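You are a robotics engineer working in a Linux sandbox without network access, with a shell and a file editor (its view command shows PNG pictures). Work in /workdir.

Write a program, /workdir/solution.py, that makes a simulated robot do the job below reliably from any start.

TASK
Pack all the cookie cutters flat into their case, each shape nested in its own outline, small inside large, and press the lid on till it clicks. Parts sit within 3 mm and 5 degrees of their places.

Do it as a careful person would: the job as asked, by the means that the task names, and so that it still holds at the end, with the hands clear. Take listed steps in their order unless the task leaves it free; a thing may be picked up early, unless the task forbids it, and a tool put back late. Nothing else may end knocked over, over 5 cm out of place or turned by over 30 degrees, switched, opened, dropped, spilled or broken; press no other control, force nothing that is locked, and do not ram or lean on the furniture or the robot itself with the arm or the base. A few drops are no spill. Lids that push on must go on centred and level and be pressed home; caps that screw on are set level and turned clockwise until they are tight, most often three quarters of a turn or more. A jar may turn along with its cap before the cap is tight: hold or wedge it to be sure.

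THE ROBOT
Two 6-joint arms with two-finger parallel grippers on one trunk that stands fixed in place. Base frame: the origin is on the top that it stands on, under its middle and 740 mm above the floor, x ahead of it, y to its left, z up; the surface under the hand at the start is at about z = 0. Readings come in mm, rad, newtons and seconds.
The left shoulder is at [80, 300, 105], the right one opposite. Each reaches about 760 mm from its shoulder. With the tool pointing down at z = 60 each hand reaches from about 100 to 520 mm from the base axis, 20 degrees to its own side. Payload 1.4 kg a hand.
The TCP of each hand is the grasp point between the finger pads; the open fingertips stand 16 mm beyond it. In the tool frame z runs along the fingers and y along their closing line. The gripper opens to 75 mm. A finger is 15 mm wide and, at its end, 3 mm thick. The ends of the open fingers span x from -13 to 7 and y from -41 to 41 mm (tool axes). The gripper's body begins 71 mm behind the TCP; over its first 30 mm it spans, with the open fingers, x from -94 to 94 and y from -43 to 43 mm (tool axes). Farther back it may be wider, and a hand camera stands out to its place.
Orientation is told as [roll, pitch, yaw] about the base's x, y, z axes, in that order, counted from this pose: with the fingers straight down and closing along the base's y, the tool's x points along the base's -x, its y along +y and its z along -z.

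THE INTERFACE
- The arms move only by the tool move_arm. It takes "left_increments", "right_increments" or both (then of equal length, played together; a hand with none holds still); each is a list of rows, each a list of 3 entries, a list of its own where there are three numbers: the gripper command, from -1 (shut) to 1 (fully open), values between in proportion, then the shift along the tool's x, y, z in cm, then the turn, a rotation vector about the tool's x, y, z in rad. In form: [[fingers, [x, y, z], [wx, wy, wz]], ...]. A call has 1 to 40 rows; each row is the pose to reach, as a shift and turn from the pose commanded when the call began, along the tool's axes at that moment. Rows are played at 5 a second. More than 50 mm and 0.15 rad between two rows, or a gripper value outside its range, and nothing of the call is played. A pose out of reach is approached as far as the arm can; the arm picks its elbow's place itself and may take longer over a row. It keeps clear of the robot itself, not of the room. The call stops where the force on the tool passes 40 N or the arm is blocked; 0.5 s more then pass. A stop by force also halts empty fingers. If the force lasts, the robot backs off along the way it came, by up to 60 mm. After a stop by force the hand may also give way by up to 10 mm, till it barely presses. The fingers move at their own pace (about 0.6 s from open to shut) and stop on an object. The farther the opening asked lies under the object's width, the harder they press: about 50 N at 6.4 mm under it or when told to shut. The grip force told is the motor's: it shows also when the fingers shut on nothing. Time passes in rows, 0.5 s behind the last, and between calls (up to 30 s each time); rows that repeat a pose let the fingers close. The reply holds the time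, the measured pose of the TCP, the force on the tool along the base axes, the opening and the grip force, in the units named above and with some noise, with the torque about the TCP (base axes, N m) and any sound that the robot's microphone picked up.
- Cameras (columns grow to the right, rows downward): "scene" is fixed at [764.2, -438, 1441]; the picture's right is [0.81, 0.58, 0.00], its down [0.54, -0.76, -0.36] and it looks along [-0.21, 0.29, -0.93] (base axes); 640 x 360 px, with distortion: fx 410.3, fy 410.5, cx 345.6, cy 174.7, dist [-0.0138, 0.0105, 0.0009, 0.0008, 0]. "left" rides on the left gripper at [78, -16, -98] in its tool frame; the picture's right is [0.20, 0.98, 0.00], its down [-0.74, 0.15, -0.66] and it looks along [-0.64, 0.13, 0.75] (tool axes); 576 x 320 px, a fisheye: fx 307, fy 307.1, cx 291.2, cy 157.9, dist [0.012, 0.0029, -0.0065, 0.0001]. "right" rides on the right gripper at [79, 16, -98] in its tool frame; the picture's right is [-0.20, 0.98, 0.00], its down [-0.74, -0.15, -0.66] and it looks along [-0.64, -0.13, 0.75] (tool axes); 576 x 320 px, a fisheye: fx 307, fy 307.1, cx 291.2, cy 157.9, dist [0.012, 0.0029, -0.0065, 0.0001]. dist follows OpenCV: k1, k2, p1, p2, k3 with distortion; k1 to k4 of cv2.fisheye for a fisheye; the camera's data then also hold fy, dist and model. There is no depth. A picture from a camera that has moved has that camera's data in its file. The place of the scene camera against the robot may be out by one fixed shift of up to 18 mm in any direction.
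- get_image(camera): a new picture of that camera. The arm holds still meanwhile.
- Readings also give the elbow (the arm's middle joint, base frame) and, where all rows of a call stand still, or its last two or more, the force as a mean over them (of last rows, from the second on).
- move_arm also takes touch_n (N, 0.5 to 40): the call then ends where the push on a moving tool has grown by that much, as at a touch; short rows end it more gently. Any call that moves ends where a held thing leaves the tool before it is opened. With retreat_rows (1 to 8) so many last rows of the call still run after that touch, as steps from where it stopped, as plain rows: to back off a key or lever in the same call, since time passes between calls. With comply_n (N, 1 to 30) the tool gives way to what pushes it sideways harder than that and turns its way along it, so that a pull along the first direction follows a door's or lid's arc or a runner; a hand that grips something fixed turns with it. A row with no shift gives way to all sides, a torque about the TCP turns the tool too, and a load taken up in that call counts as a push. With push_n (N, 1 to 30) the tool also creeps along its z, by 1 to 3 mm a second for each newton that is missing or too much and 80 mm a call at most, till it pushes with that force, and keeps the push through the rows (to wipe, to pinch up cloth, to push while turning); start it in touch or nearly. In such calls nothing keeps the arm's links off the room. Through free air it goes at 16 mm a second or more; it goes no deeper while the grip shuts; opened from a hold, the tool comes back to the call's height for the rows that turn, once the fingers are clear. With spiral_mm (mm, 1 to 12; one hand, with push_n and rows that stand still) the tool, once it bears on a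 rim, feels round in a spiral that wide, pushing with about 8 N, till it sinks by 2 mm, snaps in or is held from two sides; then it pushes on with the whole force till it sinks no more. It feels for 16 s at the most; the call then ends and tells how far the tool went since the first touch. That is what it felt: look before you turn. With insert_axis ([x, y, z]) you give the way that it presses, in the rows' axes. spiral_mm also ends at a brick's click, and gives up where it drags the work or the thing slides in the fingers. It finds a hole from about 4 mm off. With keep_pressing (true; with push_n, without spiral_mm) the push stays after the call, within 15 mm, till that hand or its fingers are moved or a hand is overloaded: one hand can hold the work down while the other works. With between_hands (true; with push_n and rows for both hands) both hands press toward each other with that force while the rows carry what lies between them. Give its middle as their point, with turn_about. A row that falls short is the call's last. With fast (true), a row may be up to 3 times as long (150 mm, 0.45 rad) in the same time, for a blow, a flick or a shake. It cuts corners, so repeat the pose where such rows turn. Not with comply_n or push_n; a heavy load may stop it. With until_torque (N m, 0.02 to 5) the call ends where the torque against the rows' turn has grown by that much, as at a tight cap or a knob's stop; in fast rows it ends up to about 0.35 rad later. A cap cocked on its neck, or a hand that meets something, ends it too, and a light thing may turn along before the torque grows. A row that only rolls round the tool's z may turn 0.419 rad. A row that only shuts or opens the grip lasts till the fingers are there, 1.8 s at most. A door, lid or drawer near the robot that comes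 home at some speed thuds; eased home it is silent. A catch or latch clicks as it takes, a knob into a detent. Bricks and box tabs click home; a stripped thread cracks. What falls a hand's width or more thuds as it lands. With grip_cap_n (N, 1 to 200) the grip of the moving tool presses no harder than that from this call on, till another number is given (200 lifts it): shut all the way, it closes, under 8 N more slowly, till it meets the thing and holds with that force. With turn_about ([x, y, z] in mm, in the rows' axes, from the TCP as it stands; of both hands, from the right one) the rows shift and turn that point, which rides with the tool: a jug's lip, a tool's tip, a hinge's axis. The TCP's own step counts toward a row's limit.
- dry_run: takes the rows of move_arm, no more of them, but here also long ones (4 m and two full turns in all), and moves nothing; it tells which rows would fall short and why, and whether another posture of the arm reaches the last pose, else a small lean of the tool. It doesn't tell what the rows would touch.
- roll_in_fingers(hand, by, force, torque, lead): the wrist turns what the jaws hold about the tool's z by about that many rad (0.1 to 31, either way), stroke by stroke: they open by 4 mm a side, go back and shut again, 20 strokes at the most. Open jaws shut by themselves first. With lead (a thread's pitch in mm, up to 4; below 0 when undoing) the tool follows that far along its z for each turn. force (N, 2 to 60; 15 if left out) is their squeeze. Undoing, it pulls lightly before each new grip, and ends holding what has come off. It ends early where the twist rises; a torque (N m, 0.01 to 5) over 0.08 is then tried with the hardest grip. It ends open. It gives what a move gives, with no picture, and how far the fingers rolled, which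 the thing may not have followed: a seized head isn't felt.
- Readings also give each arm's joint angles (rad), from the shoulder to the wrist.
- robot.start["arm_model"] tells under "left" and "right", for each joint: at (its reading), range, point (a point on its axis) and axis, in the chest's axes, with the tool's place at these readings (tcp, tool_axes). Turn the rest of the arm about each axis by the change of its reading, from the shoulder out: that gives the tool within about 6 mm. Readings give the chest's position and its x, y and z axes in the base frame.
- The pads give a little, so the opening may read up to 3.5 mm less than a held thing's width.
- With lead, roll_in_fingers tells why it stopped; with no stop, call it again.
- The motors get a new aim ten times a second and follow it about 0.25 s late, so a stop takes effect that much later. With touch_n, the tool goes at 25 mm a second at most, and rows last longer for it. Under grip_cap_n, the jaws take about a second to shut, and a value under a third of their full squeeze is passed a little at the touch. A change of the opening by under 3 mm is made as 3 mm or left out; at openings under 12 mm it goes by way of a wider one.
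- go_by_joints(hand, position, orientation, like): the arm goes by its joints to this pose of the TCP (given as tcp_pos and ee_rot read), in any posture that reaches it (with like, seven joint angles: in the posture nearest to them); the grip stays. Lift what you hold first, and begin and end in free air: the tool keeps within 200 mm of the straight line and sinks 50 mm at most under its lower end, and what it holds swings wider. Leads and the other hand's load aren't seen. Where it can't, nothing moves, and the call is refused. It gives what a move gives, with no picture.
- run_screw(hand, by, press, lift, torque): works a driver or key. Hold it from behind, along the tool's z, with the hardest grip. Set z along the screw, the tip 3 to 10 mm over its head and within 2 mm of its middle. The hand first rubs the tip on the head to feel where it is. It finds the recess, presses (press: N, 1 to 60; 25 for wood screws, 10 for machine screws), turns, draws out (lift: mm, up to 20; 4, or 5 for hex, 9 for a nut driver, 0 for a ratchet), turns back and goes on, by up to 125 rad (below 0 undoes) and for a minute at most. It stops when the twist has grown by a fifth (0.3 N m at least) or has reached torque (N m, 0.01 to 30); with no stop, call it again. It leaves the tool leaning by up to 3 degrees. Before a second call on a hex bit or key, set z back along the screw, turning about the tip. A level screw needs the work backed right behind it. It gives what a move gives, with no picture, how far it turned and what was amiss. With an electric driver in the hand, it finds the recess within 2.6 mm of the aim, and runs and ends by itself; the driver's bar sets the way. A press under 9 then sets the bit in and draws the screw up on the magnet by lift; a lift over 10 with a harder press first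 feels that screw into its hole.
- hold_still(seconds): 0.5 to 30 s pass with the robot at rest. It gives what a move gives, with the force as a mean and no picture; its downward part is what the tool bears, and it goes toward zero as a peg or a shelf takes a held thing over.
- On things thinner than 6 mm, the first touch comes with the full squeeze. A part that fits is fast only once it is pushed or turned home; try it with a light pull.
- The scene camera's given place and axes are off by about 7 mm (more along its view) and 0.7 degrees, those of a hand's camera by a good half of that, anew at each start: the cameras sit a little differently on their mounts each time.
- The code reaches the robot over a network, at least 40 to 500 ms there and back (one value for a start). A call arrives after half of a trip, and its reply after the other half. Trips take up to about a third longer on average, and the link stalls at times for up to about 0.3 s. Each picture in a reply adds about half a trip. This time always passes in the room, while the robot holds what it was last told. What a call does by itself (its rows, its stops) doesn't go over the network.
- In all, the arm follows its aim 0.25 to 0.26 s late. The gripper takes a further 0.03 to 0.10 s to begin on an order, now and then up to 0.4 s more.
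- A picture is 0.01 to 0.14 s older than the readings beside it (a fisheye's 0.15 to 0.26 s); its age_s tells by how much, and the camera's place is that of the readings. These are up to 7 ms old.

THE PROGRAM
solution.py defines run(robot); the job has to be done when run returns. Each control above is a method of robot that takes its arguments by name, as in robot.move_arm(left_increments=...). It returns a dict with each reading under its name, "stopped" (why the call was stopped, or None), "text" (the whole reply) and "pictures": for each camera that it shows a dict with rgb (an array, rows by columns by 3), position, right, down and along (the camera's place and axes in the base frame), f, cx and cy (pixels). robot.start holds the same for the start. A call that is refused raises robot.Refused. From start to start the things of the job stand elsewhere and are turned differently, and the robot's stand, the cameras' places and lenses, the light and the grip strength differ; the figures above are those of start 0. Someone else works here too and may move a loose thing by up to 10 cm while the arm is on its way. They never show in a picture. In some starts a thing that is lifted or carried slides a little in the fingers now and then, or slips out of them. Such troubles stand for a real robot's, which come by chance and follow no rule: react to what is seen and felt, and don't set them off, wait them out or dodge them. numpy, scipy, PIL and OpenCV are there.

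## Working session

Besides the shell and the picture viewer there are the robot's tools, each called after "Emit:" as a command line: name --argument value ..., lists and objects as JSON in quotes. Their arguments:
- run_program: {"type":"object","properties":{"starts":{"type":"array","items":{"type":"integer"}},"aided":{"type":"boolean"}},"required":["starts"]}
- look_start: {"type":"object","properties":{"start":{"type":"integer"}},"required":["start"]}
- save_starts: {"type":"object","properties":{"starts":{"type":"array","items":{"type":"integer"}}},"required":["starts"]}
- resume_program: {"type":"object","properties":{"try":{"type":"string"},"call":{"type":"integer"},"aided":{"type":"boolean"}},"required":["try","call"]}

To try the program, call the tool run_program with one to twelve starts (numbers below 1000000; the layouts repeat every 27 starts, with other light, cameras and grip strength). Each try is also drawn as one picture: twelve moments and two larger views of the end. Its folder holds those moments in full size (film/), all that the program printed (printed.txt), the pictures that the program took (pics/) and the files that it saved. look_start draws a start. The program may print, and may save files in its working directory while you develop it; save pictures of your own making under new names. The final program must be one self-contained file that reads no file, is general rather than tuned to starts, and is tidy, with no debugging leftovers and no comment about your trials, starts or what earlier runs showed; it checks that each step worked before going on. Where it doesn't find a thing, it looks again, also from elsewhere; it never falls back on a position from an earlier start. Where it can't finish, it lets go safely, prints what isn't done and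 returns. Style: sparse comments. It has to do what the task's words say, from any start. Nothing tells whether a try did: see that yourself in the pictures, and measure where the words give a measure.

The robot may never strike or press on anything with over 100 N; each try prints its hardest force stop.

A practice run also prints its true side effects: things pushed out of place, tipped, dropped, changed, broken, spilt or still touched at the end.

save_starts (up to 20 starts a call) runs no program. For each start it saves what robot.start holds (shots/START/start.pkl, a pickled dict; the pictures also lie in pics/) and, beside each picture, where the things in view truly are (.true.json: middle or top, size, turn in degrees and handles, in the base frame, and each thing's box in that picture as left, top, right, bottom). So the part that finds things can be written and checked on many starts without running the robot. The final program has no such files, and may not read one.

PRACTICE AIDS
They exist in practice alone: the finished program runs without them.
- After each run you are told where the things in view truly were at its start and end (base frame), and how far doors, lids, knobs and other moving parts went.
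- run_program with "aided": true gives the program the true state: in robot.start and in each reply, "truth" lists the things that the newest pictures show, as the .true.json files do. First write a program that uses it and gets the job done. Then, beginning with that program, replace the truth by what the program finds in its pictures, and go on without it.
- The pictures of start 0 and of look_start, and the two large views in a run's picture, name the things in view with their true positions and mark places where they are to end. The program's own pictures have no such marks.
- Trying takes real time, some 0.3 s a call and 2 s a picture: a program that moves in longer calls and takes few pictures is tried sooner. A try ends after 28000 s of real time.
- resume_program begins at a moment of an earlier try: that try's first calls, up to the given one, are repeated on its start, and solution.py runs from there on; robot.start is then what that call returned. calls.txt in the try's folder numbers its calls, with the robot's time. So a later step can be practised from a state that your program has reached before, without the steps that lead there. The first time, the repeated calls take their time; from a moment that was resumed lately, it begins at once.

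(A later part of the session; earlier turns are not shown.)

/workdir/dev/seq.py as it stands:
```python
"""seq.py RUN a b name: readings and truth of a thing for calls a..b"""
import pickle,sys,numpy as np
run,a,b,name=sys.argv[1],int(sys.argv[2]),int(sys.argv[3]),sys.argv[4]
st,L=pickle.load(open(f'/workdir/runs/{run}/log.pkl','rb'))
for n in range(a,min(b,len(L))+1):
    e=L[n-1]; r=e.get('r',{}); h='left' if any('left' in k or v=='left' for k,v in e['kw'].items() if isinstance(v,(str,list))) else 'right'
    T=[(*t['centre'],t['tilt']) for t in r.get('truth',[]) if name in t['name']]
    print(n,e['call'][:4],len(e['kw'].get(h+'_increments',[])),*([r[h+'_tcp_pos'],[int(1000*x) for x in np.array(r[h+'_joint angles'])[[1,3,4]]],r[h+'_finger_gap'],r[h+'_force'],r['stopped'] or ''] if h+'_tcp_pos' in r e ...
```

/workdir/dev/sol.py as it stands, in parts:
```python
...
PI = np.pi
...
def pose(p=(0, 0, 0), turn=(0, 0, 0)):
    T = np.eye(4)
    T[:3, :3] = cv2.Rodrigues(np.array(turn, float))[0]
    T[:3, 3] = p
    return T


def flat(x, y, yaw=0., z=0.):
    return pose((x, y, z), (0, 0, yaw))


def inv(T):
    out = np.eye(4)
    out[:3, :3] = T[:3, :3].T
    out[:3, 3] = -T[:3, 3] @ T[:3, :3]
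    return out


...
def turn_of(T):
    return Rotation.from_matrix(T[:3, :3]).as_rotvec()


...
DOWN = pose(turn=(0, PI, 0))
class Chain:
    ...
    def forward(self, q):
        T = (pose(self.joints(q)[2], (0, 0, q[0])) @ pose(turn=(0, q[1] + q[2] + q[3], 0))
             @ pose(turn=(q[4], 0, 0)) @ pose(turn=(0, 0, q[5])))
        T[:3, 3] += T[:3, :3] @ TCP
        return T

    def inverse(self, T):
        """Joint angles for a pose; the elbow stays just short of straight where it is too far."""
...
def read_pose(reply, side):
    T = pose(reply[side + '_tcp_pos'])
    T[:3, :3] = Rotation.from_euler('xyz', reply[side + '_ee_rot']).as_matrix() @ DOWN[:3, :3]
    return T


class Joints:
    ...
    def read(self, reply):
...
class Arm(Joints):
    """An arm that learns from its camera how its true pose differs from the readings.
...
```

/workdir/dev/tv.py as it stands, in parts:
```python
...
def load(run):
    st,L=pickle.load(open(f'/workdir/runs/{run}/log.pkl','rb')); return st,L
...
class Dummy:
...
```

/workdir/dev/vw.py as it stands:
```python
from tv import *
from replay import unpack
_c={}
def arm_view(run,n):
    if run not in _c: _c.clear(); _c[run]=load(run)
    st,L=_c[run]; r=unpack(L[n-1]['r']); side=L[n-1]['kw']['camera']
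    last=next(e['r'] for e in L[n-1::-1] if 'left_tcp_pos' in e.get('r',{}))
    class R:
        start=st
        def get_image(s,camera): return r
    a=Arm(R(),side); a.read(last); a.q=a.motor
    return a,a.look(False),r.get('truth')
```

View /tmp/a.png

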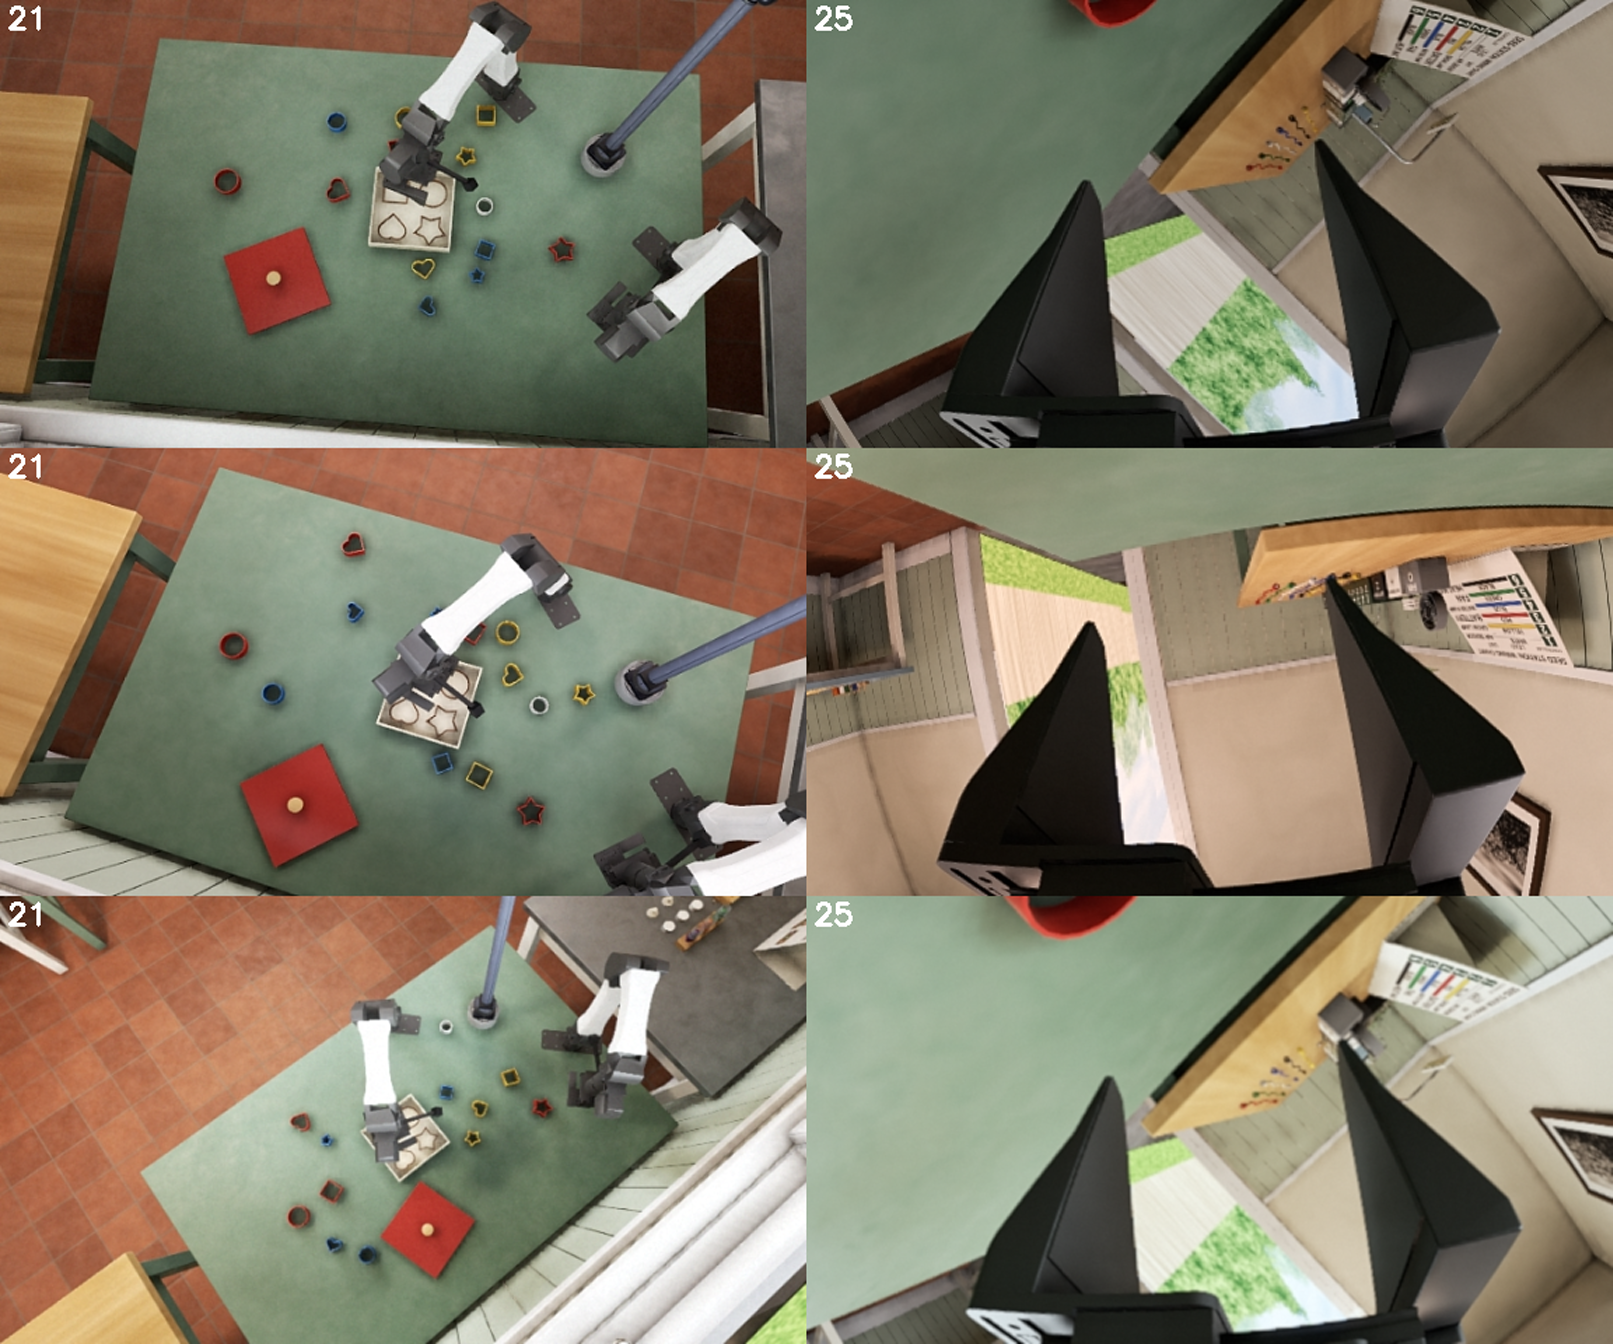

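```bash
cd /workdir && for s in 33 84 44; do echo == $s; awk '/^pick/{p=1} p' runs/028_start$s/log.txt | grep -v '^follow\|^tip\|^survey' | sed 's/  */ /g' | cut -c1-170 | head -64; done
```

```text
== 33
pick large round cutter [ 800.8 -166.4 -0.2] cost 11.72 q [ 166.7 1198.1 700.2 325.5 127.7 1717.9] tilt 0.94 22.35
#31 right
again 0.90 122 [ 1.2 -1.2 -1.2 6.7 -7.5 39.3]
#33 right
again 0.94 117 [-0.4 0.9 -0. 1.9 -3.6 4.3]
creep [-7.1 -0.7 10.2] 11.75 0.90 [ 800.6 -166.4 -0.1] 0.00
nudge [ 0. 0. 0. -50. 0. 0.] [ 0.9 1.1 -4. -58.5 1.7 1.4] [ 0. 0. 0. 11. 0. 0.]
nudge [0. 5.7 0. 0. 0. 0. ] [-0. -2.7 0.7 1.9 0. -0.6] [ 0. 25. 0. 0. 0. 0.]
nudge [0. 5.7 0. 0. 0. 0. ] [ 0.1 1.7 -12.1 1.2 0.2 0.6] [ 0. 30. 0. 0. 0. 0.]
#37 right
again 0.98 119 [ 1.8 -0. -0.4 4.4 -1.7 -18.4]
creep [ 2.9 -0. 28.8] 14.70 0.97 [ 802.5 -163.9 -0.4] 0.00
nudge [0. 5.7 0. 0. 0. 0. ] [ 0.2 0.3 -2.1 1.8 -0.4 -0.3] [ 0. 30. 0. 0. 0. 0.]
nudge [0. 5.7 0. 0. 0. 0. ] [ 0. -0.1 2.5 -1.5 -0.3 0.3] [ 0. 34. 0. 0. 0. 0.]
nudge [0. 5.7 0. 0. 0. 0. ] [ 2.2 4.6 2.5 -1.2 1. 0.1] [ 0. 34. 0. 0. 0. 0.]
nudge [0. 5.7 0. 0. 0. 0. ] [-1.1 -0.9 4.3 -3.9 -0.3 -0.2] [ 0. 34. 0. 0. 0. 0.]
#42 right
again 0.99 113 [ -0.2 -0.1 0.7 1.8 -1.2 -22.7]
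creep [ 2.2 -0.7 22.9] 11.77 0.97 [ 801.7 -159.6 0.2] 0.00
nudge [0. 5.7 0. 0. 0. 0. ] [ 0.2 0.6 -0.7 -0.2 -0. 0.1] [ 0. 34. 0. 0. 0. 0.]
nudge [0. 5.7 0. 0. 0. 0. ] [-0.2 -0.9 2.5 -1.8 0. -0.1] [ 0. 37.8 0. 0. 0. 0. ]
nudge [0. 5.7 0. 0. 0. 0. ] [-1.2 0.7 -2.6 1.5 -0.2 -0.1] [ 0. 37.8 0. 0. 0. 0. ]
nudge [0. 5.7 0. 0. 0. 0. ] [ -0.4 0.9 9.5 -23.6 0. -0.4] [ 0. 37.8 0. 0. 0. 0. ]
#47 right
again 0.98 110 [-0.1 0. 0.1 1.2 -1.2 -2.6]
creep [ 4.3 -0.4 22.9] 10.05 0.98 [ 800.7 -155. 0.2] 0.00
nudge [0. 5.7 0. 0. 0. 0. ] [ -0.1 0.4 9.7 -20.6 0.1 0.3] [ 0. 37.8 0. 0. 0. 0. ]
nudge [0. 5.7 0. 0. 0. 0. ] [ 0.2 1.1 17.6 -40.1 -0.4 0.2] [ 0. 41.7 0. 0. 0. 0. ]
#50 right
again 0.97 111 [ 2.2 0.5 0.2 2.6 -2.4 2. ]
creep [ 6.1 0. 21.9] 7.97 1.01 [ 793.3 -114.6 0.2] 0.00
nudge [0. 5.7 0. 0. 0. 0. ] [ -0.7 0.2 12.8 -28.3 -1.5 0.3] [ 0. 41.7 0. 0. 0. 0. ]
#52 right
again 0.96 109 [ 1.8 0.7 -0.1 1.6 -0.5 7.3]
creep [ 6.1 0.2 22.2] 8.18 1.03 [789.2 -93. 0. ] 0.00
nudge [0. 5.6 0. 0. 0. 0. ] [ 0.4 1.1 -0.6 -2.3 -0.1 -0.1] [ 0. 45.8 0. 0. 0. 0. ]
nudge [0. 5.6 0. 0. 0. 0. ] [ 1.5 0.5 11.8 -26.3 0.2 0.1] [ 0. 49.2 0. 0. 0. 0. ]
#55 right
again 0.95 106 [ 2. 0.4 -0.2 1.7 -0.5 4.3]
creep [ 6. 0.4 22.2] 8.29 1.04 [786.7 -78.8 -0.2] 0.00
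nudge [0. 5.6 0. 0. 0. 0. ] [ 1.4 -0.4 -4.9 -1.8 -0.2 0.3] [ 0. 49.2 0. 0. 0. 0. ]
#57 right
again 0.95 113 [-0.1 -0.1 -0.4 2.4 -1.6 2.9]
TROUBLE the fingers did not get down beside the large round cutter
#61 scene
pick large round cutter [785.1 -74.2 -0.5] cost 12.88 q [ 145.6 1231.5 666.2 311.1 -320.3 -1761.9] tilt 0.98 22.72
#66 right
again 0.91 118 [ 0.1 1.2 1.7 -2.7 -7.8 -40.1]
#68 right
again 0.98 84 [ -0.1 1.2 -1.3 -14.8 7.8 3.9]
creep [-10. -2.4 2.9] 9.94 0.93 [784.4 -72.3 -0.5] 0.00
nudge [ 8. 0. 0. -50. 0. 0.] [ 7.7 -1. -0.7 -57.5 -2.3 0. ] [ 5. 0. 0. 11. 0. 0.]
nudge [0. 5.6 0. 0. 0. 0. ] [-0.1 5.7 0.6 -1.5 -0.1 0.2] [ 0. 53.7 0. 0. 0. 0. ]
nudge [0. 5.6 0. 0. 0. 0. ] [-1.5 2. 18.6 -2.5 0.1 -0.2] [ 0. 53.7 0. 0. 0. 0. ]
#72 right
again 0.98 79 [ 4.4 0.2 1.5 -10. 0.6 6.5]
creep [-6.7 3.9 1. ] 6.13 0.97 [788.8 -71.7 0.5] 0.00
nudge [ -5.2 0. 0. -50. 0. 0. ] [ -3.9 0.3 -0.8 -59.9 -0. 0. ] [ 5. 0. 0. 11. 0. 0.]
nudge [0. 5.6 0. 0. 0. 0. ] [ 0.7 8.2 0.6 -1.1 0.6 -0.4] [ 0. 53.7 0. 0. 0. 0. ]
nudge [0. 5.6 0. 0. 0. 0. ] [-0. 3.7 2.4 0.4 -0.4 -0.4] [ 0. 51.7 0. 0. 0. 0. ]
nudge [0. 5.6 0. 0. 0. 0. ] [ 0.6 -0.5 9.7 -3.2 -0.1 0.9] [ 0. 51.7 0. 0. 0. 0. ]
#77 right
again 0.93 81 [ 1.7 3.2 -0. -7.6 2.9 -39.3]
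creep [-3.9 -1.6 0.7] 3.59 1.01 [790.2 -68.2 0.3] 0.00
== 84
pick large round cutter [ 789.3 -525.6 0. ] cost 13.17 q [-309.6 1202.2 757.1 211. 155.1 1716.9] tilt 1.02 23.05
#31 right
again 0.92 110 [ 0.5 -0.8 1.1 9.9 -9.9 -39.7]
#33 right
again 0.81 95 [ 0.3 -0.3 -0.9 2.3 -6.2 28.9]
creep [-8.1 1.9 9.5] 11.84 0.98 [ 789.4 -526. -0.4] 0.00
nudge [-10.4 0. 0. -50. 0. 0. ] [ -8.6 -0.5 -0.3 -66.2 -1.8 -0.4] [ 5. 0. 0. 11. 0. 0.]
nudge [0. 5.6 0. 0. 0. 0. ] [ 1.4 -0. -0.2 -0.1 -0.2 -0.1] [ 0. 25. 0. 0. 0. 0.]
nudge [0. 5.6 0. 0. 0. 0. ] [ 0.7 0.7 0. -0.3 0.4 0.2] [ 0. 29.2 0. 0. 0. 0. ]
nudge [0. 5.6 0. 0. 0. 0. ] [ 0.7 -0.1 0.1 0.1 -0.2 -0.1] [ 0. 29.2 0. 0. 0. 0. ]
nudge [0. 5.6 0. 0. 0. 0. ] [-0. 0.8 -0.6 -0.2 -0. 0. ] [ 0. 29.2 0. 0. 0. 0. ]
nudge [0. 5.6 0. 0. 0. 0. ] [-0.2 0. 0.1 0. -0. -0. ] [ 0. 29.2 0. 0. 0. 0. ]
#40 right
again 0.84 98 [ 0.3 0.7 0.6 3.1 -5.9 -68.6]
creep [ 2. -0.8 23. ] 10.29 1.04 [ 789.5 -525.2 0.1] 0.00
nudge [0. 5.6 0. 0. 0. 0. ] [ 0.6 -0.6 0.7 0.2 0.1 0.1] [ 0. 29.2 0. 0. 0. 0. ]
nudge [0. 5.6 0. 0. 0. 0. ] [ 0.2 -0.5 1.2 -0.5 0.4 -0.5] [ 0. 33.9 0. 0. 0. 0. ]
nudge [0. 5.6 0. 0. 0. 0. ] [-0.1 1.8 0. -4. -0.2 0.5] [ 0. 33.9 0. 0. 0. 0. ]
nudge [0. 5.6 0. 0. 0. 0. ] [ 0.2 -0.5 2.9 -4.7 0.1 -0.1] [ 0. 33.9 0. 0. 0. 0. ]
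nudge [0. 5.6 0. 0. 0. 0. ] [ 0.2 0.1 0.5 -1.4 0.3 -0. ] [ 0. 33.9 0. 0. 0. 0. ]
#46 right
again 0.86 101 [-0.3 -0. -0. 2.6 -2.4 -2.9]
creep [ 2.8 -0.7 22.6] 9.49 1.05 [ 789.1 -525.2 0. ] 0.00
nudge [0. 5.6 0. 0. 0. 0. ] [ 0.1 0.2 -0.2 -0.5 0.1 -0.1] [ 0. 33.9 0. 0. 0. 0. ]
nudge [0. 5.6 0. 0. 0. 0. ] [-0.5 0.2 1.6 -3.5 -0.6 0.4] [ 0. 37.9 0. 0. 0. 0. ]
nudge [0. 5.6 0. 0. 0. 0. ] [-0.9 -0.2 0.7 -1.2 -0.1 -0.2] [ 0. 37.9 0. 0. 0. 0. ]
nudge [0. 5.6 0. 0. 0. 0. ] [-0.6 0.3 0.3 -1.8 0. -0.2] [ 0. 37.9 0. 0. 0. 0. ]
nudge [0. 5.6 0. 0. 0. 0. ] [-0.1 -0.2 -0.1 0. -0. -0. ] [ 0. 37.9 0. 0. 0. 0. ]
#52 right
again 0.81 93 [-0.1 -0.1 0. 1.8 -1.6 -1.2]
creep [ 3.3 -0.3 22.7] 9.12 1.05 [ 789. -525.3 0.1] 0.00
nudge [0. 5.6 0. 0. 0. 0. ] [-0.5 -0.6 1.5 -1.4 0.2 0.2] [ 0. 37.9 0. 0. 0. 0. ]
nudge [0. 5.6 0. 0. 0. 0. ] [-0.2 0.4 -0.2 -0.4 0.1 -0. ] [ 0. 42.6 0. 0. 0. 0. ]
nudge [0. 5.6 0. 0. 0. 0. ] [ 0.7 0.2 3.1 -7.1 -0.4 -0.2] [ 0. 42.6 0. 0. 0. 0. ]
nudge [0. 5.6 0. 0. 0. 0. ] [ 0.6 0.3 0.5 -1.5 0.4 0.1] [ 0. 42.6 0. 0. 0. 0. ]
nudge [0. 5.6 0. 0. 0. 0. ] [-0.2 0.9 -0.2 -1.7 -0. -0.1] [ 0. 42.6 0. 0. 0. 0. ]
#58 right
again 0.85 96 [ -0.4 0.2 -0.1 2.7 -4.6 -33.3]
creep [ 4.4 -0.9 22.4] 8.03 1.06 [ 788.5 -525.1 -0.1] 0.00
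nudge [0. 5.6 0. 0. 0. 0. ] [-0.2 0.2 -0.1 -0.5 -0.1 0.2] [ 0. 42.6 0. 0. 0. 0. ]
nudge [0. 5.6 0. 0. 0. 0. ] [-0.4 0.1 0.1 -1.6 -0.4 -0.1] [ 0. 46.7 0. 0. 0. 0. ]
nudge [0. 5.6 0. 0. 0. 0. ] [-0. 0.6 -0. -1.2 0.1 -0. ] [ 0. 46.7 0. 0. 0. 0. ]
nudge [0. 5.6 0. 0. 0. 0. ] [ 0.5 -0.2 3.8 -7.3 0.3 0.5] [ 0. 46.7 0. 0. 0. 0. ]
nudge [0. 5.6 0. 0. 0. 0. ] [-0. 0.4 0.5 -1.5 -0. -0.1] [ 0. 46.7 0. 0. 0. 0. ]
#64 right
again 0.83 95 [-0.1 0.1 0.1 4. -4.3 31.9]
creep [ 5.2 0.2 22.2] 7.24 1.06 [ 788.4 -525.1 0.1] 0.00
nudge [0. 5.6 0. 0. 0. 0. ] [ 0.2 1.1 -0.4 -2.2 0.3 -0.4] [ 0. 46.7 0. 0. 0. 0. ]
nudge [0. 5.6 0. 0. 0. 0. ] [ 0.2 1.8 0.3 -5. 0.2 -0.2] [ 0. 50.1 0. 0. 0. 0. ]
#67 right
again 0.82 94 [ -0.1 -0.1 -0.1 0.5 -4.7 -16.9]
creep [ 5.9 0. 21.8] 6.41 1.07 [ 788.2 -525.1 -0. ] 0.00
nudge [0. 5.6 0. 0. 0. 0. ] [-0.3 1.7 -0.4 -5.3 -0.1 0.3] [ 0. 50.1 0. 0. 0. 0. ]
nudge [0. 5.6 0. 0. 0. 0. ] [-1. 1.6 -0.4 -4.1 -0.6 0.3] [ 0. 53. 0. 0. 0. 0.]
#70 right
again 0.82 95 [ 1.2 -0.1 0.1 1.2 -5. -2.3]
TROUBLE the fingers did not get down beside the large round cutter
#74 scene
pick large round cutter [ 789.3 -525. -0. ] cost 13.19 q [ -297.6 1205.4 753.5 210.9 -187.5 -1640.6] tilt 1.02 23.05
#79 right
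again 0.94 118 [-4.2 2.4 0.4 -6.7 6.6 22.3]
#81 right
again 0.81 76 [ 0.4 0.2 -0.9 -8.5 -5.9 -4.6]
creep [-8.7 0.4 5. ] 10.03 0.97 [ 787.9 -524.1 -0.1] 0.00
== 44
pick small round cutter [ 809. -361.9 -0.1] cost 12.67 q [ -78.8 1205.6 722.7 317.9 187.7 1639. ] tilt 0.98 22.87
#31 right
again 0.94 80 [ 0.5 -1.1 -1.1 -3.4 1.6 -32.8]
#33 right
again 0.90 74 [ 0.7 0.3 -0.7 -2.5 -1.6 -81.8]
creep [-6.8 -3.3 11. ] 11.83 0.94 [ 811.1 -361.6 -0.4] 0.00
nudge [ 0.1 0. 0. -50. 0. 0. ] [ -0.7 -4.3 7.1 -67.8 -1.9 -1.1] [ 5. 0. 0. 11. 0. 0.]
nudge [0. 5.6 0. 0. 0. 0. ] [-0.5 1.5 0.6 -0.4 -0.1 0. ] [ 0. 25. 0. 0. 0. 0.]
nudge [0. 5.6 0. 0. 0. 0. ] [-1.6 0.8 -0.7 -0.1 0. 0.1] [ 0. 28.1 0. 0. 0. 0. ]
nudge [0. 5.6 0. 0. 0. 0. ] [-1.5 -0.4 3.1 -5.7 0.1 0.1] [ 0. 28.1 0. 0. 0. 0. ]
nudge [0. 5.6 0. 0. 0. 0. ] [-0.6 -1.2 2.3 -1. -0. -0.1] [ 0. 28.1 0. 0. 0. 0. ]
nudge [0. 5.6 0. 0. 0. 0. ] [ 0.8 3.8 -6.9 3.2 0.1 0.8] [ 0. 28.1 0. 0. 0. 0. ]
#40 right
again 0.95 73 [-0.2 0.5 0.5 2.3 -4.4 -7.8]
creep [ 2.7 0.3 23.1] 10.68 1.01 [ 810.9 -361.1 -0. ] 0.00
nudge [0. 5.6 0. 0. 0. 0. ] [-1.1 1.1 -1.8 0.3 -1.5 -0.3] [ 0. 28.1 0. 0. 0. 0. ]
nudge [0. 5.6 0. 0. 0. 0. ] [ 2.2 -1.5 3.2 -2.4 1.2 0.1] [ 0. 31.5 0. 0. 0. 0. ]
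nudge [0. 5.6 0. 0. 0. 0. ] [-0.6 0.9 -3.5 2.1 0.4 -0.4] [ 0. 31.5 0. 0. 0. 0. ]
nudge [0. 5.6 0. 0. 0. 0. ] [-1.3 1.8 -1.4 0.4 -1.9 0.2] [ 0. 31.5 0. 0. 0. 0. ]
#45 right
again 0.95 74 [ 0.1 0.4 -0.1 2.5 -4.1 -28.5]
creep [ 2.9 -0.2 23.2] 10.52 1.01 [ 811.2 -360.3 -0.1] 0.00
nudge [0. 5.6 0. 0. 0. 0. ] [ 0.9 -2.5 5.1 -2.4 1.4 0.2] [ 0. 31.5 0. 0. 0. 0. ]
#47 right
again 0.99 76 [-0.3 -0.3 -0. 1. -3. 4.9]
creep [ 2.9 -0. 23.2] 10.49 1.01 [ 810.8 -360.6 -0.1] 0.00
nudge [0. 5.6 0. 0. 0. 0. ] [ 1.4 3.9 -8.3 4.4 0. 0. ] [ 0. 36.5 0. 0. 0. 0. ]
#49 right
again 0.99 76 [ 0.4 0.1 0.1 1.7 -5.8 9.3]
creep [ 3. 0.2 23.2] 10.44 1.01 [ 811.1 -360.4 -0.1] 0.00
nudge [0. 5.6 0. 0. 0. 0. ] [ -0.4 5. -10.7 2.2 -0.5 -0. ] [ 0. 37.8 0. 0. 0. 0. ]
#51 right
again 0.99 73 [ 0. 0.1 -0.1 1.7 -2.6 -6.6]
creep [ 4. 0.5 24.2] 10.21 1.01 [ 811.3 -359.9 -0.2] 0.00
nudge [0. 5.6 0. 0. 0. 0. ] [ 0.4 2.1 -0.5 -0.7 0. 0.2] [ 0. 38.3 0. 0. 0. 0. ]
nudge [0. 5.6 0. 0. 0. 0. ] [-0.2 -5.6 11. -5.7 -0. -0.1] [ 0. 40.9 0. 0. 0. 0. ]
#54 right
again 0.99 76 [ -0.5 -0.1 0.2 -0.4 -2.9 -20.6]
creep [ 4. 0.1 23.2] 9.62 1.01 [ 810.7 -360. 0. ] 0.00
nudge [0. 5.6 0. 0. 0. 0. ] [-1.6 -0.4 1.9 -2.9 -0.9 0.2] [ 0. 40.9 0. 0. 0. 0. ]
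nudge [0. 5.6 0. 0. 0. 0. ] [ 2.1 1.8 0.5 -6.7 1.6 -0.1] [ 0. 45.4 0. 0. 0. 0. ]
nudge [0. 5.6 0. 0. 0. 0. ] [ -1.3 -2.7 9.9 -11.4 -0.5 -0. ] [ 0. 45.4 0. 0. 0. 0. ]
#58 right
again 0.99 74 [ 0. -0.1 0. -0.5 -3.6 10.5]
TROUBLE the fingers did not get down beside the small round cutter
#62 scene
pick small round cutter [ 810.6 -360.2 0. ] cost 12.89 q [ -42.2 1223.3 694.8 313.9 -81.8 -1701.1] tilt 0.98 22.87
#67 right
again 0.86 70 [-1. 1.3 1.4 -7.5 0.4 79. ]
#69 right
again 0.80 55 [ 1.1 0.6 -1.1 -23.1 -4.1 80.2]
creep [-9.1 3. 3. ] 9.20 0.93 [ 810.9 -359.4 -0.2] 0.00
nudge [ -0.5 0. 0. -50. 0. 0. ] [ 0.9 -1.3 -0.4 -50.4 1.7 -0.2] [ 5. 0. 0. 11. 0. 0.]
nudge [0. 5.6 0. 0. 0. 0. ] [-0.1 14.8 -5.1 -0.1 0.2 -0.5] [ 0. 45.4 0. 0. 0. 0. ]
#72 right
again 0.92 59 [-0.5 -0.3 1.2 -8. 1.1 32.1]
creep [-1.1 1.7 5.3] 3.83 0.97 [ 810.3 -359.9 0.7] 0.00
nudge [ -2.2 0. 0. -25.5 0. 0. ] [ -1. -1.8 12.6 -31.4 0.1 -0.3] [ 5. 0. 0. 11. 0. 0.]
nudge [0. 5.6 0. 0. 0. 0. ] [ 1. -0.4 3.7 -0.6 -0.2 0.9] [ 0. 39.4 0. 0. 0. 0. ]
#75 right
again 0.87 55 [ 3.3 0.6 0. -1. -2.9 -77.4]
creep [-2.3 -0.7 6. ] 5.25 0.99 [ 813.4 -357.4 0.3] 0.00
nudge [ 0. 0. 0. -31.7 0. 0. ] [ 0.6 -1.6 11.6 -39.6 0.4 -1.2] [ 0. 0. 0. 11. 0. 0.]
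nudge [0. 5.6 0. 0. 0. 0. ] [ 0.3 -1. 22.5 -3.1 0. -0.4] [ 0. 44. 0. 0. 0. 0.]
```

```bash
cd /workdir/dev && cat > t57.py <<'E'
from vw import *
import sys
for run in sys.argv[1:]:
    st,L=load(run); side='left' if run[-2:] in('49','76') else 'right'
    a=Arm(Dummy(st),side); R=[]
    for n,e in enumerate(L,1):
        r=e.get('r',{})
        if side+'_tcp_pos' not in r: continue
        q=np.array(r[side+'_joint angles'])[[0,1,3,4,5,6]]-[0,0,0,0,PI/2,0]
        if side=='left': q*=[-1,1,1,1,-1,-1]
        F=a.chain.forward(q); T=read_pose(r,side); S=flat(0,0,-q[0])[:3,:3]
        qi=a.chain.inverse(T)
        R.append(np.r_[q[2],S@(T-F)[:3,3],S@turn_of(T@inv(F))*1000,(qi-q)*1000])
    R=np.array(R); print(run,a.chain.base)
    for m in (R[:,0]<.9,R[:,0]>1.3):
        print(m.sum(),R[m].mean(0),'\n   ',R[m].std(0))
E
python3 t57.py 028_start33 028_start44 028_start84 028_start49 028_start76; python3 seq.py 028_start33 29 58 'large round' | cut -c1-150
```

```text
028_start33 [  59.9 -299.9  104.9]
41 [ 0.72  0.17 -0.18  0.16  0.31 -0.02 -0.19 -0.31  1.14 -2.83  1.63 -0.26  0.22] 
    [0.03 0.16 0.46 0.54 0.74 1.17 1.09 0.61 1.34 2.31 1.75 0.94 0.77]
11 [ 1.54  0.19  0.05 -0.08  0.36  0.22 -0.04  0.1   1.03 -1.07  0.26 -0.38  0.13] 
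    [0.26 0.17 0.29 0.27 1.03 0.88 0.62 0.94 0.89 1.42 1.1  1.1  0.74]
028_start44 [  59.9 -300.   104.9]
49 [ 0.74  0.2   0.15  0.03  0.11  0.14  0.35  0.17  1.68 -3.57  1.93 -0.2  -0.03] 
    [0.05 0.17 0.47 0.58 0.78 1.16 1.35 0.63 1.15 2.57 1.99 1.11 1.  ]
8 [ 1.64  0.17  0.01  0.01  0.43 -0.05 -0.55 -0.13  0.59 -0.57 -0.07 -0.4   0.43] 
    [0.26 0.25 0.14 0.3  0.48 1.08 0.89 0.54 1.12 1.16 0.69 0.49 0.57]
028_start84 [  59.9 -299.9  104.8]
64 [ 0.78  0.24 -0.06  0.14  0.13 -0.02 -0.09 -0.1   1.59 -3.72  2.13 -0.07  0.11] 
    [0.02 0.18 0.51 0.55 0.67 1.26 1.   0.73 1.12 2.14 1.87 0.94 0.6 ]
13 [ 1.56  0.16 -0.22 -0.02  0.36  0.64 -0.42 -0.91  1.25 -1.54  0.94 -0.36 -0.43] 
    [0.24 0.16 0.29 0.22 0.79 0.97 0.88 0.94 0.63 1.05 1.24 0.83 0.62]
028_start49 [ 60. 300. 105.]
40 [ 0.73  0.12  0.06  0.07 -0.3  -0.45 -0.24  0.2   0.62 -1.19  0.2   0.53 -0.06] 
    [0.1  0.14 0.38 0.5  0.79 1.32 0.89 0.61 1.3  2.43 2.01 1.04 0.93]
13 [ 1.76 -0.06 -0.17 -0.13 -0.14 -0.3   0.06 -0.43 -0.51  0.96 -0.74  0.15 -0.47] 
    [0.18 0.22 0.28 0.19 0.79 1.35 0.73 0.84 0.97 0.87 1.03 0.79 0.96]
028_start76 [ 60. 300. 105.]
27 [ 0.68  0.12 -0.08  0.11 -0.05 -0.27 -0.16 -0.08  0.79 -1.78  0.75  0.1   0.  ] 
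    [0.09 0.13 0.41 0.48 0.72 1.12 1.03 0.56 1.16 2.56 1.98 1.   0.72]
13 [ 1.77  0.1   0.07 -0.07 -0.06  0.38 -0.13  0.39  0.69 -0.46  0.16  0.05  0.53] 
    [0.18 0.25 0.26 0.22 0.34 0.68 0.77 1.01 1.04 0.69 0.76 0.35 1.06]
29 move 11 [762.0, -160.8, 78.1] [1129, 707, 340] 22.0 [-4.9, 0.0, 0.4]  (803.0, -160.0, 11.0, 0)
30 go_b 0 [762.0, -159.5, 78.7] [1127, 705, 342] 22.0 [0.1, -0.3, 0.1]  (803.0, -160.0, 11.0, 0)
31 get_ 0 (803.0, -160.0, 11.0, 0)
32 move 8 [762.1, -164.5, 38.7] [1194, 702, 321] 22.0 [-8.3, -0.4, 1.3]  (803.0, -160.0, 11.0, 0)
33 get_ 0 (803.0, -160.0, 11.0, 0)
34 move 3 [770.4, -162.8, 51.7] [1196, 698, 262] 22.0 [5.5, 0.3, -0.1]  (805.0, -160.0, 11.0, 0)
35 move 3 [770.1, -162.9, 52.7] [1192, 698, 264] 22.0 [-11.3, -1.3, -1.3]  (805.0, -160.0, 11.0, 0)
36 move 3 [771.7, -162.6, 56.9] [1194, 686, 265] 22.0 [-7.8, -1.2, 0.1]  (805.0, -160.0, 11.0, 0)
37 get_ 0 (805.0, -160.0, 11.0, 0)
38 move 3 [771.8, -162.4, 57.2] [1194, 684, 267] 22.0 [-0.1, 0.8, 0.2]  (805.0, -160.0, 11.0, 0)
39 move 3 [771.4, -162.4, 56.4] [1194, 686, 265] 22.0 [-7.5, -0.6, -0.4]  (805.0, -160.0, 11.0, 0)
40 move 3 [770.8, -161.1, 52.3] [1199, 689, 264] 22.0 [5.2, 0.8, 0.7]  (805.0, -159.0, 11.0, 0)
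41 move 3 [771.0, -161.8, 51.7] [1197, 693, 260] 22.0 [-1.4, 0.8, -0.4]  (805.0, -159.0, 11.0, 0)
42 get_ 0 (805.0, -159.0, 11.0, 0)
43 move 3 [771.0, -161.6, 51.7] [1199, 693, 260] 22.0 [0.2, -0.6, 1.0]  (805.0, -159.0, 11.0, 0)
44 move 3 [771.0, -161.8, 51.5] [1197, 695, 258] 22.0 [-8.0, -2.0, 0.4]  (805.0, -159.0, 11.0, 0)
45 move 3 [771.1, -162.6, 51.9] [1199, 693, 260] 22.0 [0.1, 0.3, 0.3]  (805.0, -159.0, 11.0, 0)
46 move 3 [772.8, -162.7, 51.8] [1199, 702, 236] 21.7 [6.0, 0.9, 0.8]  (805.0, -159.0, 11.0, 0)
47 get_ 0 (805.0, -159.0, 11.0, 0)
48 move 3 [774.1, -162.6, 51.3] [1199, 712, 216] 22.0 [3.8, 0.5, -0.1]  (805.0, -160.0, 11.0, 0)
49 move 3 [776.2, -162.1, 50.9] [1201, 730, 176] 21.7 [9.6, 1.2, 1.1]  (808.0, -159.0, 11.0, 0)
50 get_ 0 (808.0, -159.0, 11.0, 0)
51 move 3 [777.4, -162.2, 50.9] [1201, 742, 147] 21.7 [1.9, 0.8, -0.1]  (809.0, -159.0, 11.0, 0)
52 get_ 0 (809.0, -159.0, 11.0, 0)
53 move 3 [777.6, -161.8, 50.9] [1203, 742, 145] 22.0 [6.9, 1.6, 1.9]  (810.0, -159.0, 11.0, 0)
54 move 3 [778.8, -160.6, 50.7] [1203, 754, 119] 22.0 [-1.9, -0.3, -0.6]  (811.0, -159.0, 11.0, 0)
55 get_ 0 (811.0, -159.0, 11.0, 0)
56 move 3 [779.4, -159.5, 53.7] [1203, 749, 117] 22.0 [-5.3, -0.3, -0.3]  (811.0, -159.0, 11.0, 0)
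57 get_ 0 (811.0, -159.0, 11.0, 0)
58 move 1 [779.4, -159.5, 53.7] [1203, 749, 117] 22.0 [-2.2, -0.2, 0.9]  (811.0, -159.0, 11.0, 0)
```

```bash
cd /workdir/dev && cat > t58.py <<'E'
"""commanded (integrated from rows, own IK) vs read joints"""
from vw import *
import sys
def series(run,side):
    st,L=load(run); a=Arm(Dummy(st),side); C=None
    for n,e in enumerate(L,1):
        r=e.get('r',{}); kw=e['kw']
        if e['call']=='go_by_joints' and kw['hand']==side and r:
            C=pose(kw['position']); C[:3,:3]=Rotation.from_euler('xyz',kw['orientation']).as_matrix()@DOWN[:3,:3]; P=[C]
        elif e['call']=='move_arm' and side+'_increments' in kw and C is not None:
            P=[C@pose(np.array(x[1])*10,x[2]) for x in kw[side+'_increments']]; C=P[-1]
        else: continue
        a.read(r); yield n,e['call'],[a.chain.inverse(p) for p in P],a.motor.copy(),r
if __name__=='__main__':
  run=sys.argv[1]; side='left' if run[-2:] in('49','76') else 'right'; last=np.zeros(6)
  for n,c,Q,m,r in series(run,side):
    if int(sys.argv[2])<=n<=int(sys.argv[3]): print(n,c[:4],len(Q),(m*1000).round()[1:4],'moved',((m-last)*1000).round()[1:4],'cmd-read',((Q[-1]-m)*1000).round()[1:4],'first-last',((Q[0]-last)*1000).round()[1:4],r[side+'_force'])
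    last=m
E
python3 t58.py 028_start33 24 78; python3 t58.py 028_start84 24 50
```

```text
24 move 9 [977. 962. 227.] moved [ 203. -113. -230.] cmd-read [ 19. -18. -18.] first-last [ 54. -43. -57.] [-7.7, -1.5, -1.0]
25 go_b 1 [976. 961. 226.] moved [-1. -1. -1.] cmd-read [1. 1. 1.] first-last [-0.  0.  0.] [0.2, -0.2, 0.0]
28 move 24 [1012.  773.  316.] moved [  36. -188.   90.] cmd-read [ 28. -20.  21.] first-last [-37. -10.  13.] [-9.3, -1.5, -0.4]
29 move 11 [1129.  707.  340.] moved [116. -66.  24.] cmd-read [ 32. -26.  -1.] first-last [ 34. -29.  25.] [-4.9, 0.0, 0.4]
30 go_b 1 [1128.  705.  342.] moved [-0. -2.  2.] cmd-read [ 0.  2. -2.] first-last [ 0. -0.  0.] [0.1, -0.3, 0.1]
32 move 8 [1194.  701.  320.] moved [ 66.  -4. -21.] cmd-read [ 33. -30.  -8.] first-last [ 17. -10.  -1.] [-8.3, -0.4, 1.3]
34 move 3 [1195.  697.  262.] moved [  1.  -4. -59.] cmd-read [-1.  4.  9.] first-last [   0.   -0. -122.] [5.5, 0.3, -0.1]
35 move 3 [1192.  698.  264.] moved [-3.  1.  2.] cmd-read [ 8. -1. -2.] first-last [32. -0.  0.] [-11.3, -1.3, -1.3]
36 move 3 [1194.  686.  265.] moved [  2. -12.   1.] cmd-read [ 4. 12. -1.] first-last [37. -0.  0.] [-7.8, -1.2, 0.1]
38 move 3 [1194.  684.  267.] moved [ 0. -2.  2.] cmd-read [ 5.  2. -2.] first-last [37. -0.  0.] [-0.1, 0.8, 0.2]
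39 move 3 [1194.  686.  265.] moved [-0.  3. -1.] cmd-read [ 6. -3.  1.] first-last [41. -0.  0.] [-7.5, -0.6, -0.4]
40 move 3 [1199.  689.  264.] moved [ 5.  3. -1.] cmd-read [ 1. -3.  1.] first-last [41. -0.  0.] [5.2, 0.8, 0.7]
41 move 3 [1198.  693.  260.] moved [-1.  4. -4.] cmd-read [ 7. -4.  4.] first-last [41. -0.  0.] [-1.4, 0.8, -0.4]
43 move 3 [1199.  693.  260.] moved [ 1. -1. -0.] cmd-read [5. 1. 0.] first-last [41.  0.  0.] [0.2, -0.6, 1.0]
44 move 3 [1198.  695.  258.] moved [-1.  3. -2.] cmd-read [ 7. -3.  2.] first-last [45. -0.  0.] [-8.0, -2.0, 0.4]
45 move 3 [1198.  693.  260.] moved [ 1. -3.  2.] cmd-read [ 5.  3. -2.] first-last [45.  0. -0.] [0.1, 0.3, 0.3]
46 move 3 [1199.  702.  236.] moved [  1.   9. -24.] cmd-read [ 5. -9. 24.] first-last [45. -0. -0.] [6.0, 0.9, 0.8]
48 move 3 [1200.  712.  216.] moved [  0.  10. -21.] cmd-read [  5. -10.  21.] first-last [45. -0.  0.] [3.8, 0.5, -0.1]
49 move 3 [1201.  729.  175.] moved [  1.  18. -40.] cmd-read [  5. -18.  40.] first-last [49.  0. -0.] [9.6, 1.2, 1.1]
51 move 3 [1201.  742.  147.] moved [  0.  13. -28.] cmd-read [  5. -13.  28.] first-last [49. -0.  0.] [1.9, 0.8, -0.1]
53 move 3 [1202.  741.  145.] moved [ 1. -1. -2.] cmd-read [5. 1. 2.] first-last [53.  0.  0.] [6.9, 1.6, 1.9]
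54 move 3 [1203.  753.  119.] moved [  0.  12. -26.] cmd-read [  5. -12.  26.] first-last [56. -0.  0.] [-1.9, -0.3, -0.6]
56 move 3 [1202.  748.  117.] moved [-0. -5. -2.] cmd-read [6. 5. 2.] first-last [56.  0. -0.] [-5.3, -0.3, -0.3]
58 move 1 [1202.  748.  117.] moved [0. 0. 0.] cmd-read [6. 5. 2.] first-last [6. 5. 2.] [-2.2, -0.2, 0.9]
59 move 7 [1191.  747.  161.] moved [-12.  -2.  44.] cmd-read [-33.   3.  32.] first-last [-4.  4. 17.] [11.2, 3.2, -1.3]
60 move 4 [1161.  747.  166.] moved [-30.  -0.   5.] cmd-read [-30.   0.  20.] first-last [-40.   0.  19.] [7.6, 1.2, -1.5]
63 move 24 [1081.  700.  288.] moved [-80. -47. 122.] cmd-read [ 38. -29.  27.] first-last [-36. -20.  19.] [-5.0, -0.4, 0.3]
64 move 12 [1169.  663.  321.] moved [ 88. -37.  33.] cmd-read [ 31. -16.   5.] first-last [ 48. -32.  30.] [-3.7, -0.5, 1.4]
65 go_b 1 [1168.  663.  321.] moved [-1. -0. -0.] cmd-read [1. 0. 0.] first-last [-0.  0.  0.] [1.6, 0.9, -0.2]
67 move 9 [1212.  714.  279.] moved [ 44.  51. -42.] cmd-read [28. -2. -8.] first-last [  0.  16. -10.] [-2.4, -1.6, 1.1]
69 move 4 [1211.  713.  221.] moved [ -1.  -1. -58.] cmd-read [1. 1. 8.] first-last [ 14.  -1. -65.] [-3.3, -0.9, -0.4]
70 move 3 [1216.  714.  220.] moved [ 6.  1. -1.] cmd-read [-0. -1.  1.] first-last [61. -0.  0.] [0.3, -0.3, 0.3]
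71 move 3 [1218.  732.  217.] moved [ 2. 19. -2.] cmd-read [  4. -19.   2.] first-last [61. -0.  0.] [-0.7, 0.1, -1.1]
73 move 3 [1219.  732.  157.] moved [  0.  -1. -60.] cmd-read [-0.  1. 10.] first-last [   0.   -0. -122.] [5.4, 1.9, 0.2]
74 move 3 [1227.  732.  156.] moved [ 8.  1. -1.] cmd-read [-3. -1.  1.] first-last [61. -0.  0.] [4.0, 0.5, -0.2]
75 move 3 [1231.  735.  157.] moved [4. 2. 0.] cmd-read [ 2. -2. -0.] first-last [59. -0.  0.] [6.6, 0.6, 0.0]
76 move 3 [1230.  744.  154.] moved [-0. 10. -3.] cmd-read [  6. -10.   3.] first-last [59. -0.  0.] [-1.3, -0.9, -0.2]
78 move 3 [1230.  744.  115.] moved [  0.  -1. -39.] cmd-read [-0.  1.  1.] first-last [  0.  -0. -94.] [5.7, 0.3, -0.2]
24 move 7 [1049.  832.  315.] moved [ 179.  -94. -208.] cmd-read [ 24. -28. -12.] first-last [ 56. -40. -62.] [-7.0, 2.2, -1.1]
25 go_b 1 [1048.  833.  312.] moved [-1.  1. -3.] cmd-read [ 1. -1.  3.] first-last [-0.  0. -0.] [0.0, 0.3, -0.1]
28 move 24 [1028.  793.  288.] moved [-20. -40. -24.] cmd-read [ 14. -21. -10.] first-last [-42.  -6.  13.] [-3.7, 1.4, -0.5]
29 move 16 [1143.  751.  237.] moved [116. -43. -50.] cmd-read [ 22. -13. -10.] first-last [ 22. -24. -14.] [-5.3, 2.1, 1.0]
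30 go_b 1 [1142.  752.  237.] moved [-2.  1. -1.] cmd-read [ 2. -1.  1.] first-last [-0.  0.  0.] [-0.2, -0.4, 0.3]
32 move 7 [1198.  752.  225.] moved [ 56.   0. -12.] cmd-read [ 25.   1. -18.] first-last [15. -0.  6.] [-2.7, 0.2, 1.6]
34 move 3 [1197.  752.  159.] moved [ -0.  -0. -66.] cmd-read [ 0.  0. 16.] first-last [   0.   -0. -122.] [2.8, -1.5, 0.0]
35 move 3 [1197.  752.  159.] moved [-0. -0. -0.] cmd-read [6. 0. 0.] first-last [32. -0.  0.] [1.5, -0.3, 0.4]
36 move 3 [1198.  752.  159.] moved [ 1.  0. -0.] cmd-read [ 5. -0.  0.] first-last [36.  0.  0.] [1.0, -1.3, 1.5]
37 move 3 [1198.  752.  159.] moved [-0.  0.  0.] cmd-read [ 6. -0. -0.] first-last [36.  0.  0.] [3.4, -1.3, 1.5]
38 move 3 [1199.  751.  159.] moved [ 1. -1. -0.] cmd-read [5. 1. 0.] first-last [36. -0.  0.] [0.1, 0.3, 0.3]
39 move 3 [1199.  751.  159.] moved [0. 0. 0.] cmd-read [ 6. -0. -0.] first-last [36.  0.  0.] [0.6, 0.2, 0.6]
41 move 3 [1198.  752.  159.] moved [-1.  1.  0.] cmd-read [ 6. -1. -0.] first-last [36. -0.  0.] [4.4, -2.0, 0.5]
42 move 3 [1198.  753.  158.] moved [-0.  1. -1.] cmd-read [ 6. -1.  1.] first-last [41. -0.  0.] [5.4, -3.0, 0.7]
43 move 3 [1199.  753.  154.] moved [ 2.  0. -4.] cmd-read [ 4. -0.  4.] first-last [41. -0.  0.] [-6.3, 1.9, -0.6]
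44 move 3 [1199.  756.  150.] moved [-1.  3. -5.] cmd-read [ 6. -3.  5.] first-last [41. -0.  0.] [5.3, -1.4, 1.0]
45 move 3 [1199.  757.  148.] moved [ 0.  0. -1.] cmd-read [ 5. -0.  1.] first-last [41. -0.  0.] [6.0, -2.0, 1.7]
47 move 3 [1199.  757.  148.] moved [ 0. -0. -1.] cmd-read [5. 0. 1.] first-last [41. -0.  0.] [4.9, -1.6, 1.9]
48 move 3 [1199.  758.  144.] moved [ 0.  2. -4.] cmd-read [ 5. -2.  4.] first-last [45. -0.  0.] [-4.4, 1.6, 1.7]
49 move 3 [1199.  759.  143.] moved [-0.  1. -1.] cmd-read [ 6. -1.  1.] first-last [45. -0.  0.] [1.4, -0.1, 1.0]
50 move 3 [1200.  759.  141.] moved [ 0.  0. -2.] cmd-read [ 5. -0.  2.] first-last [45. -0.  0.] [0.6, -0.4, 1.0]
```

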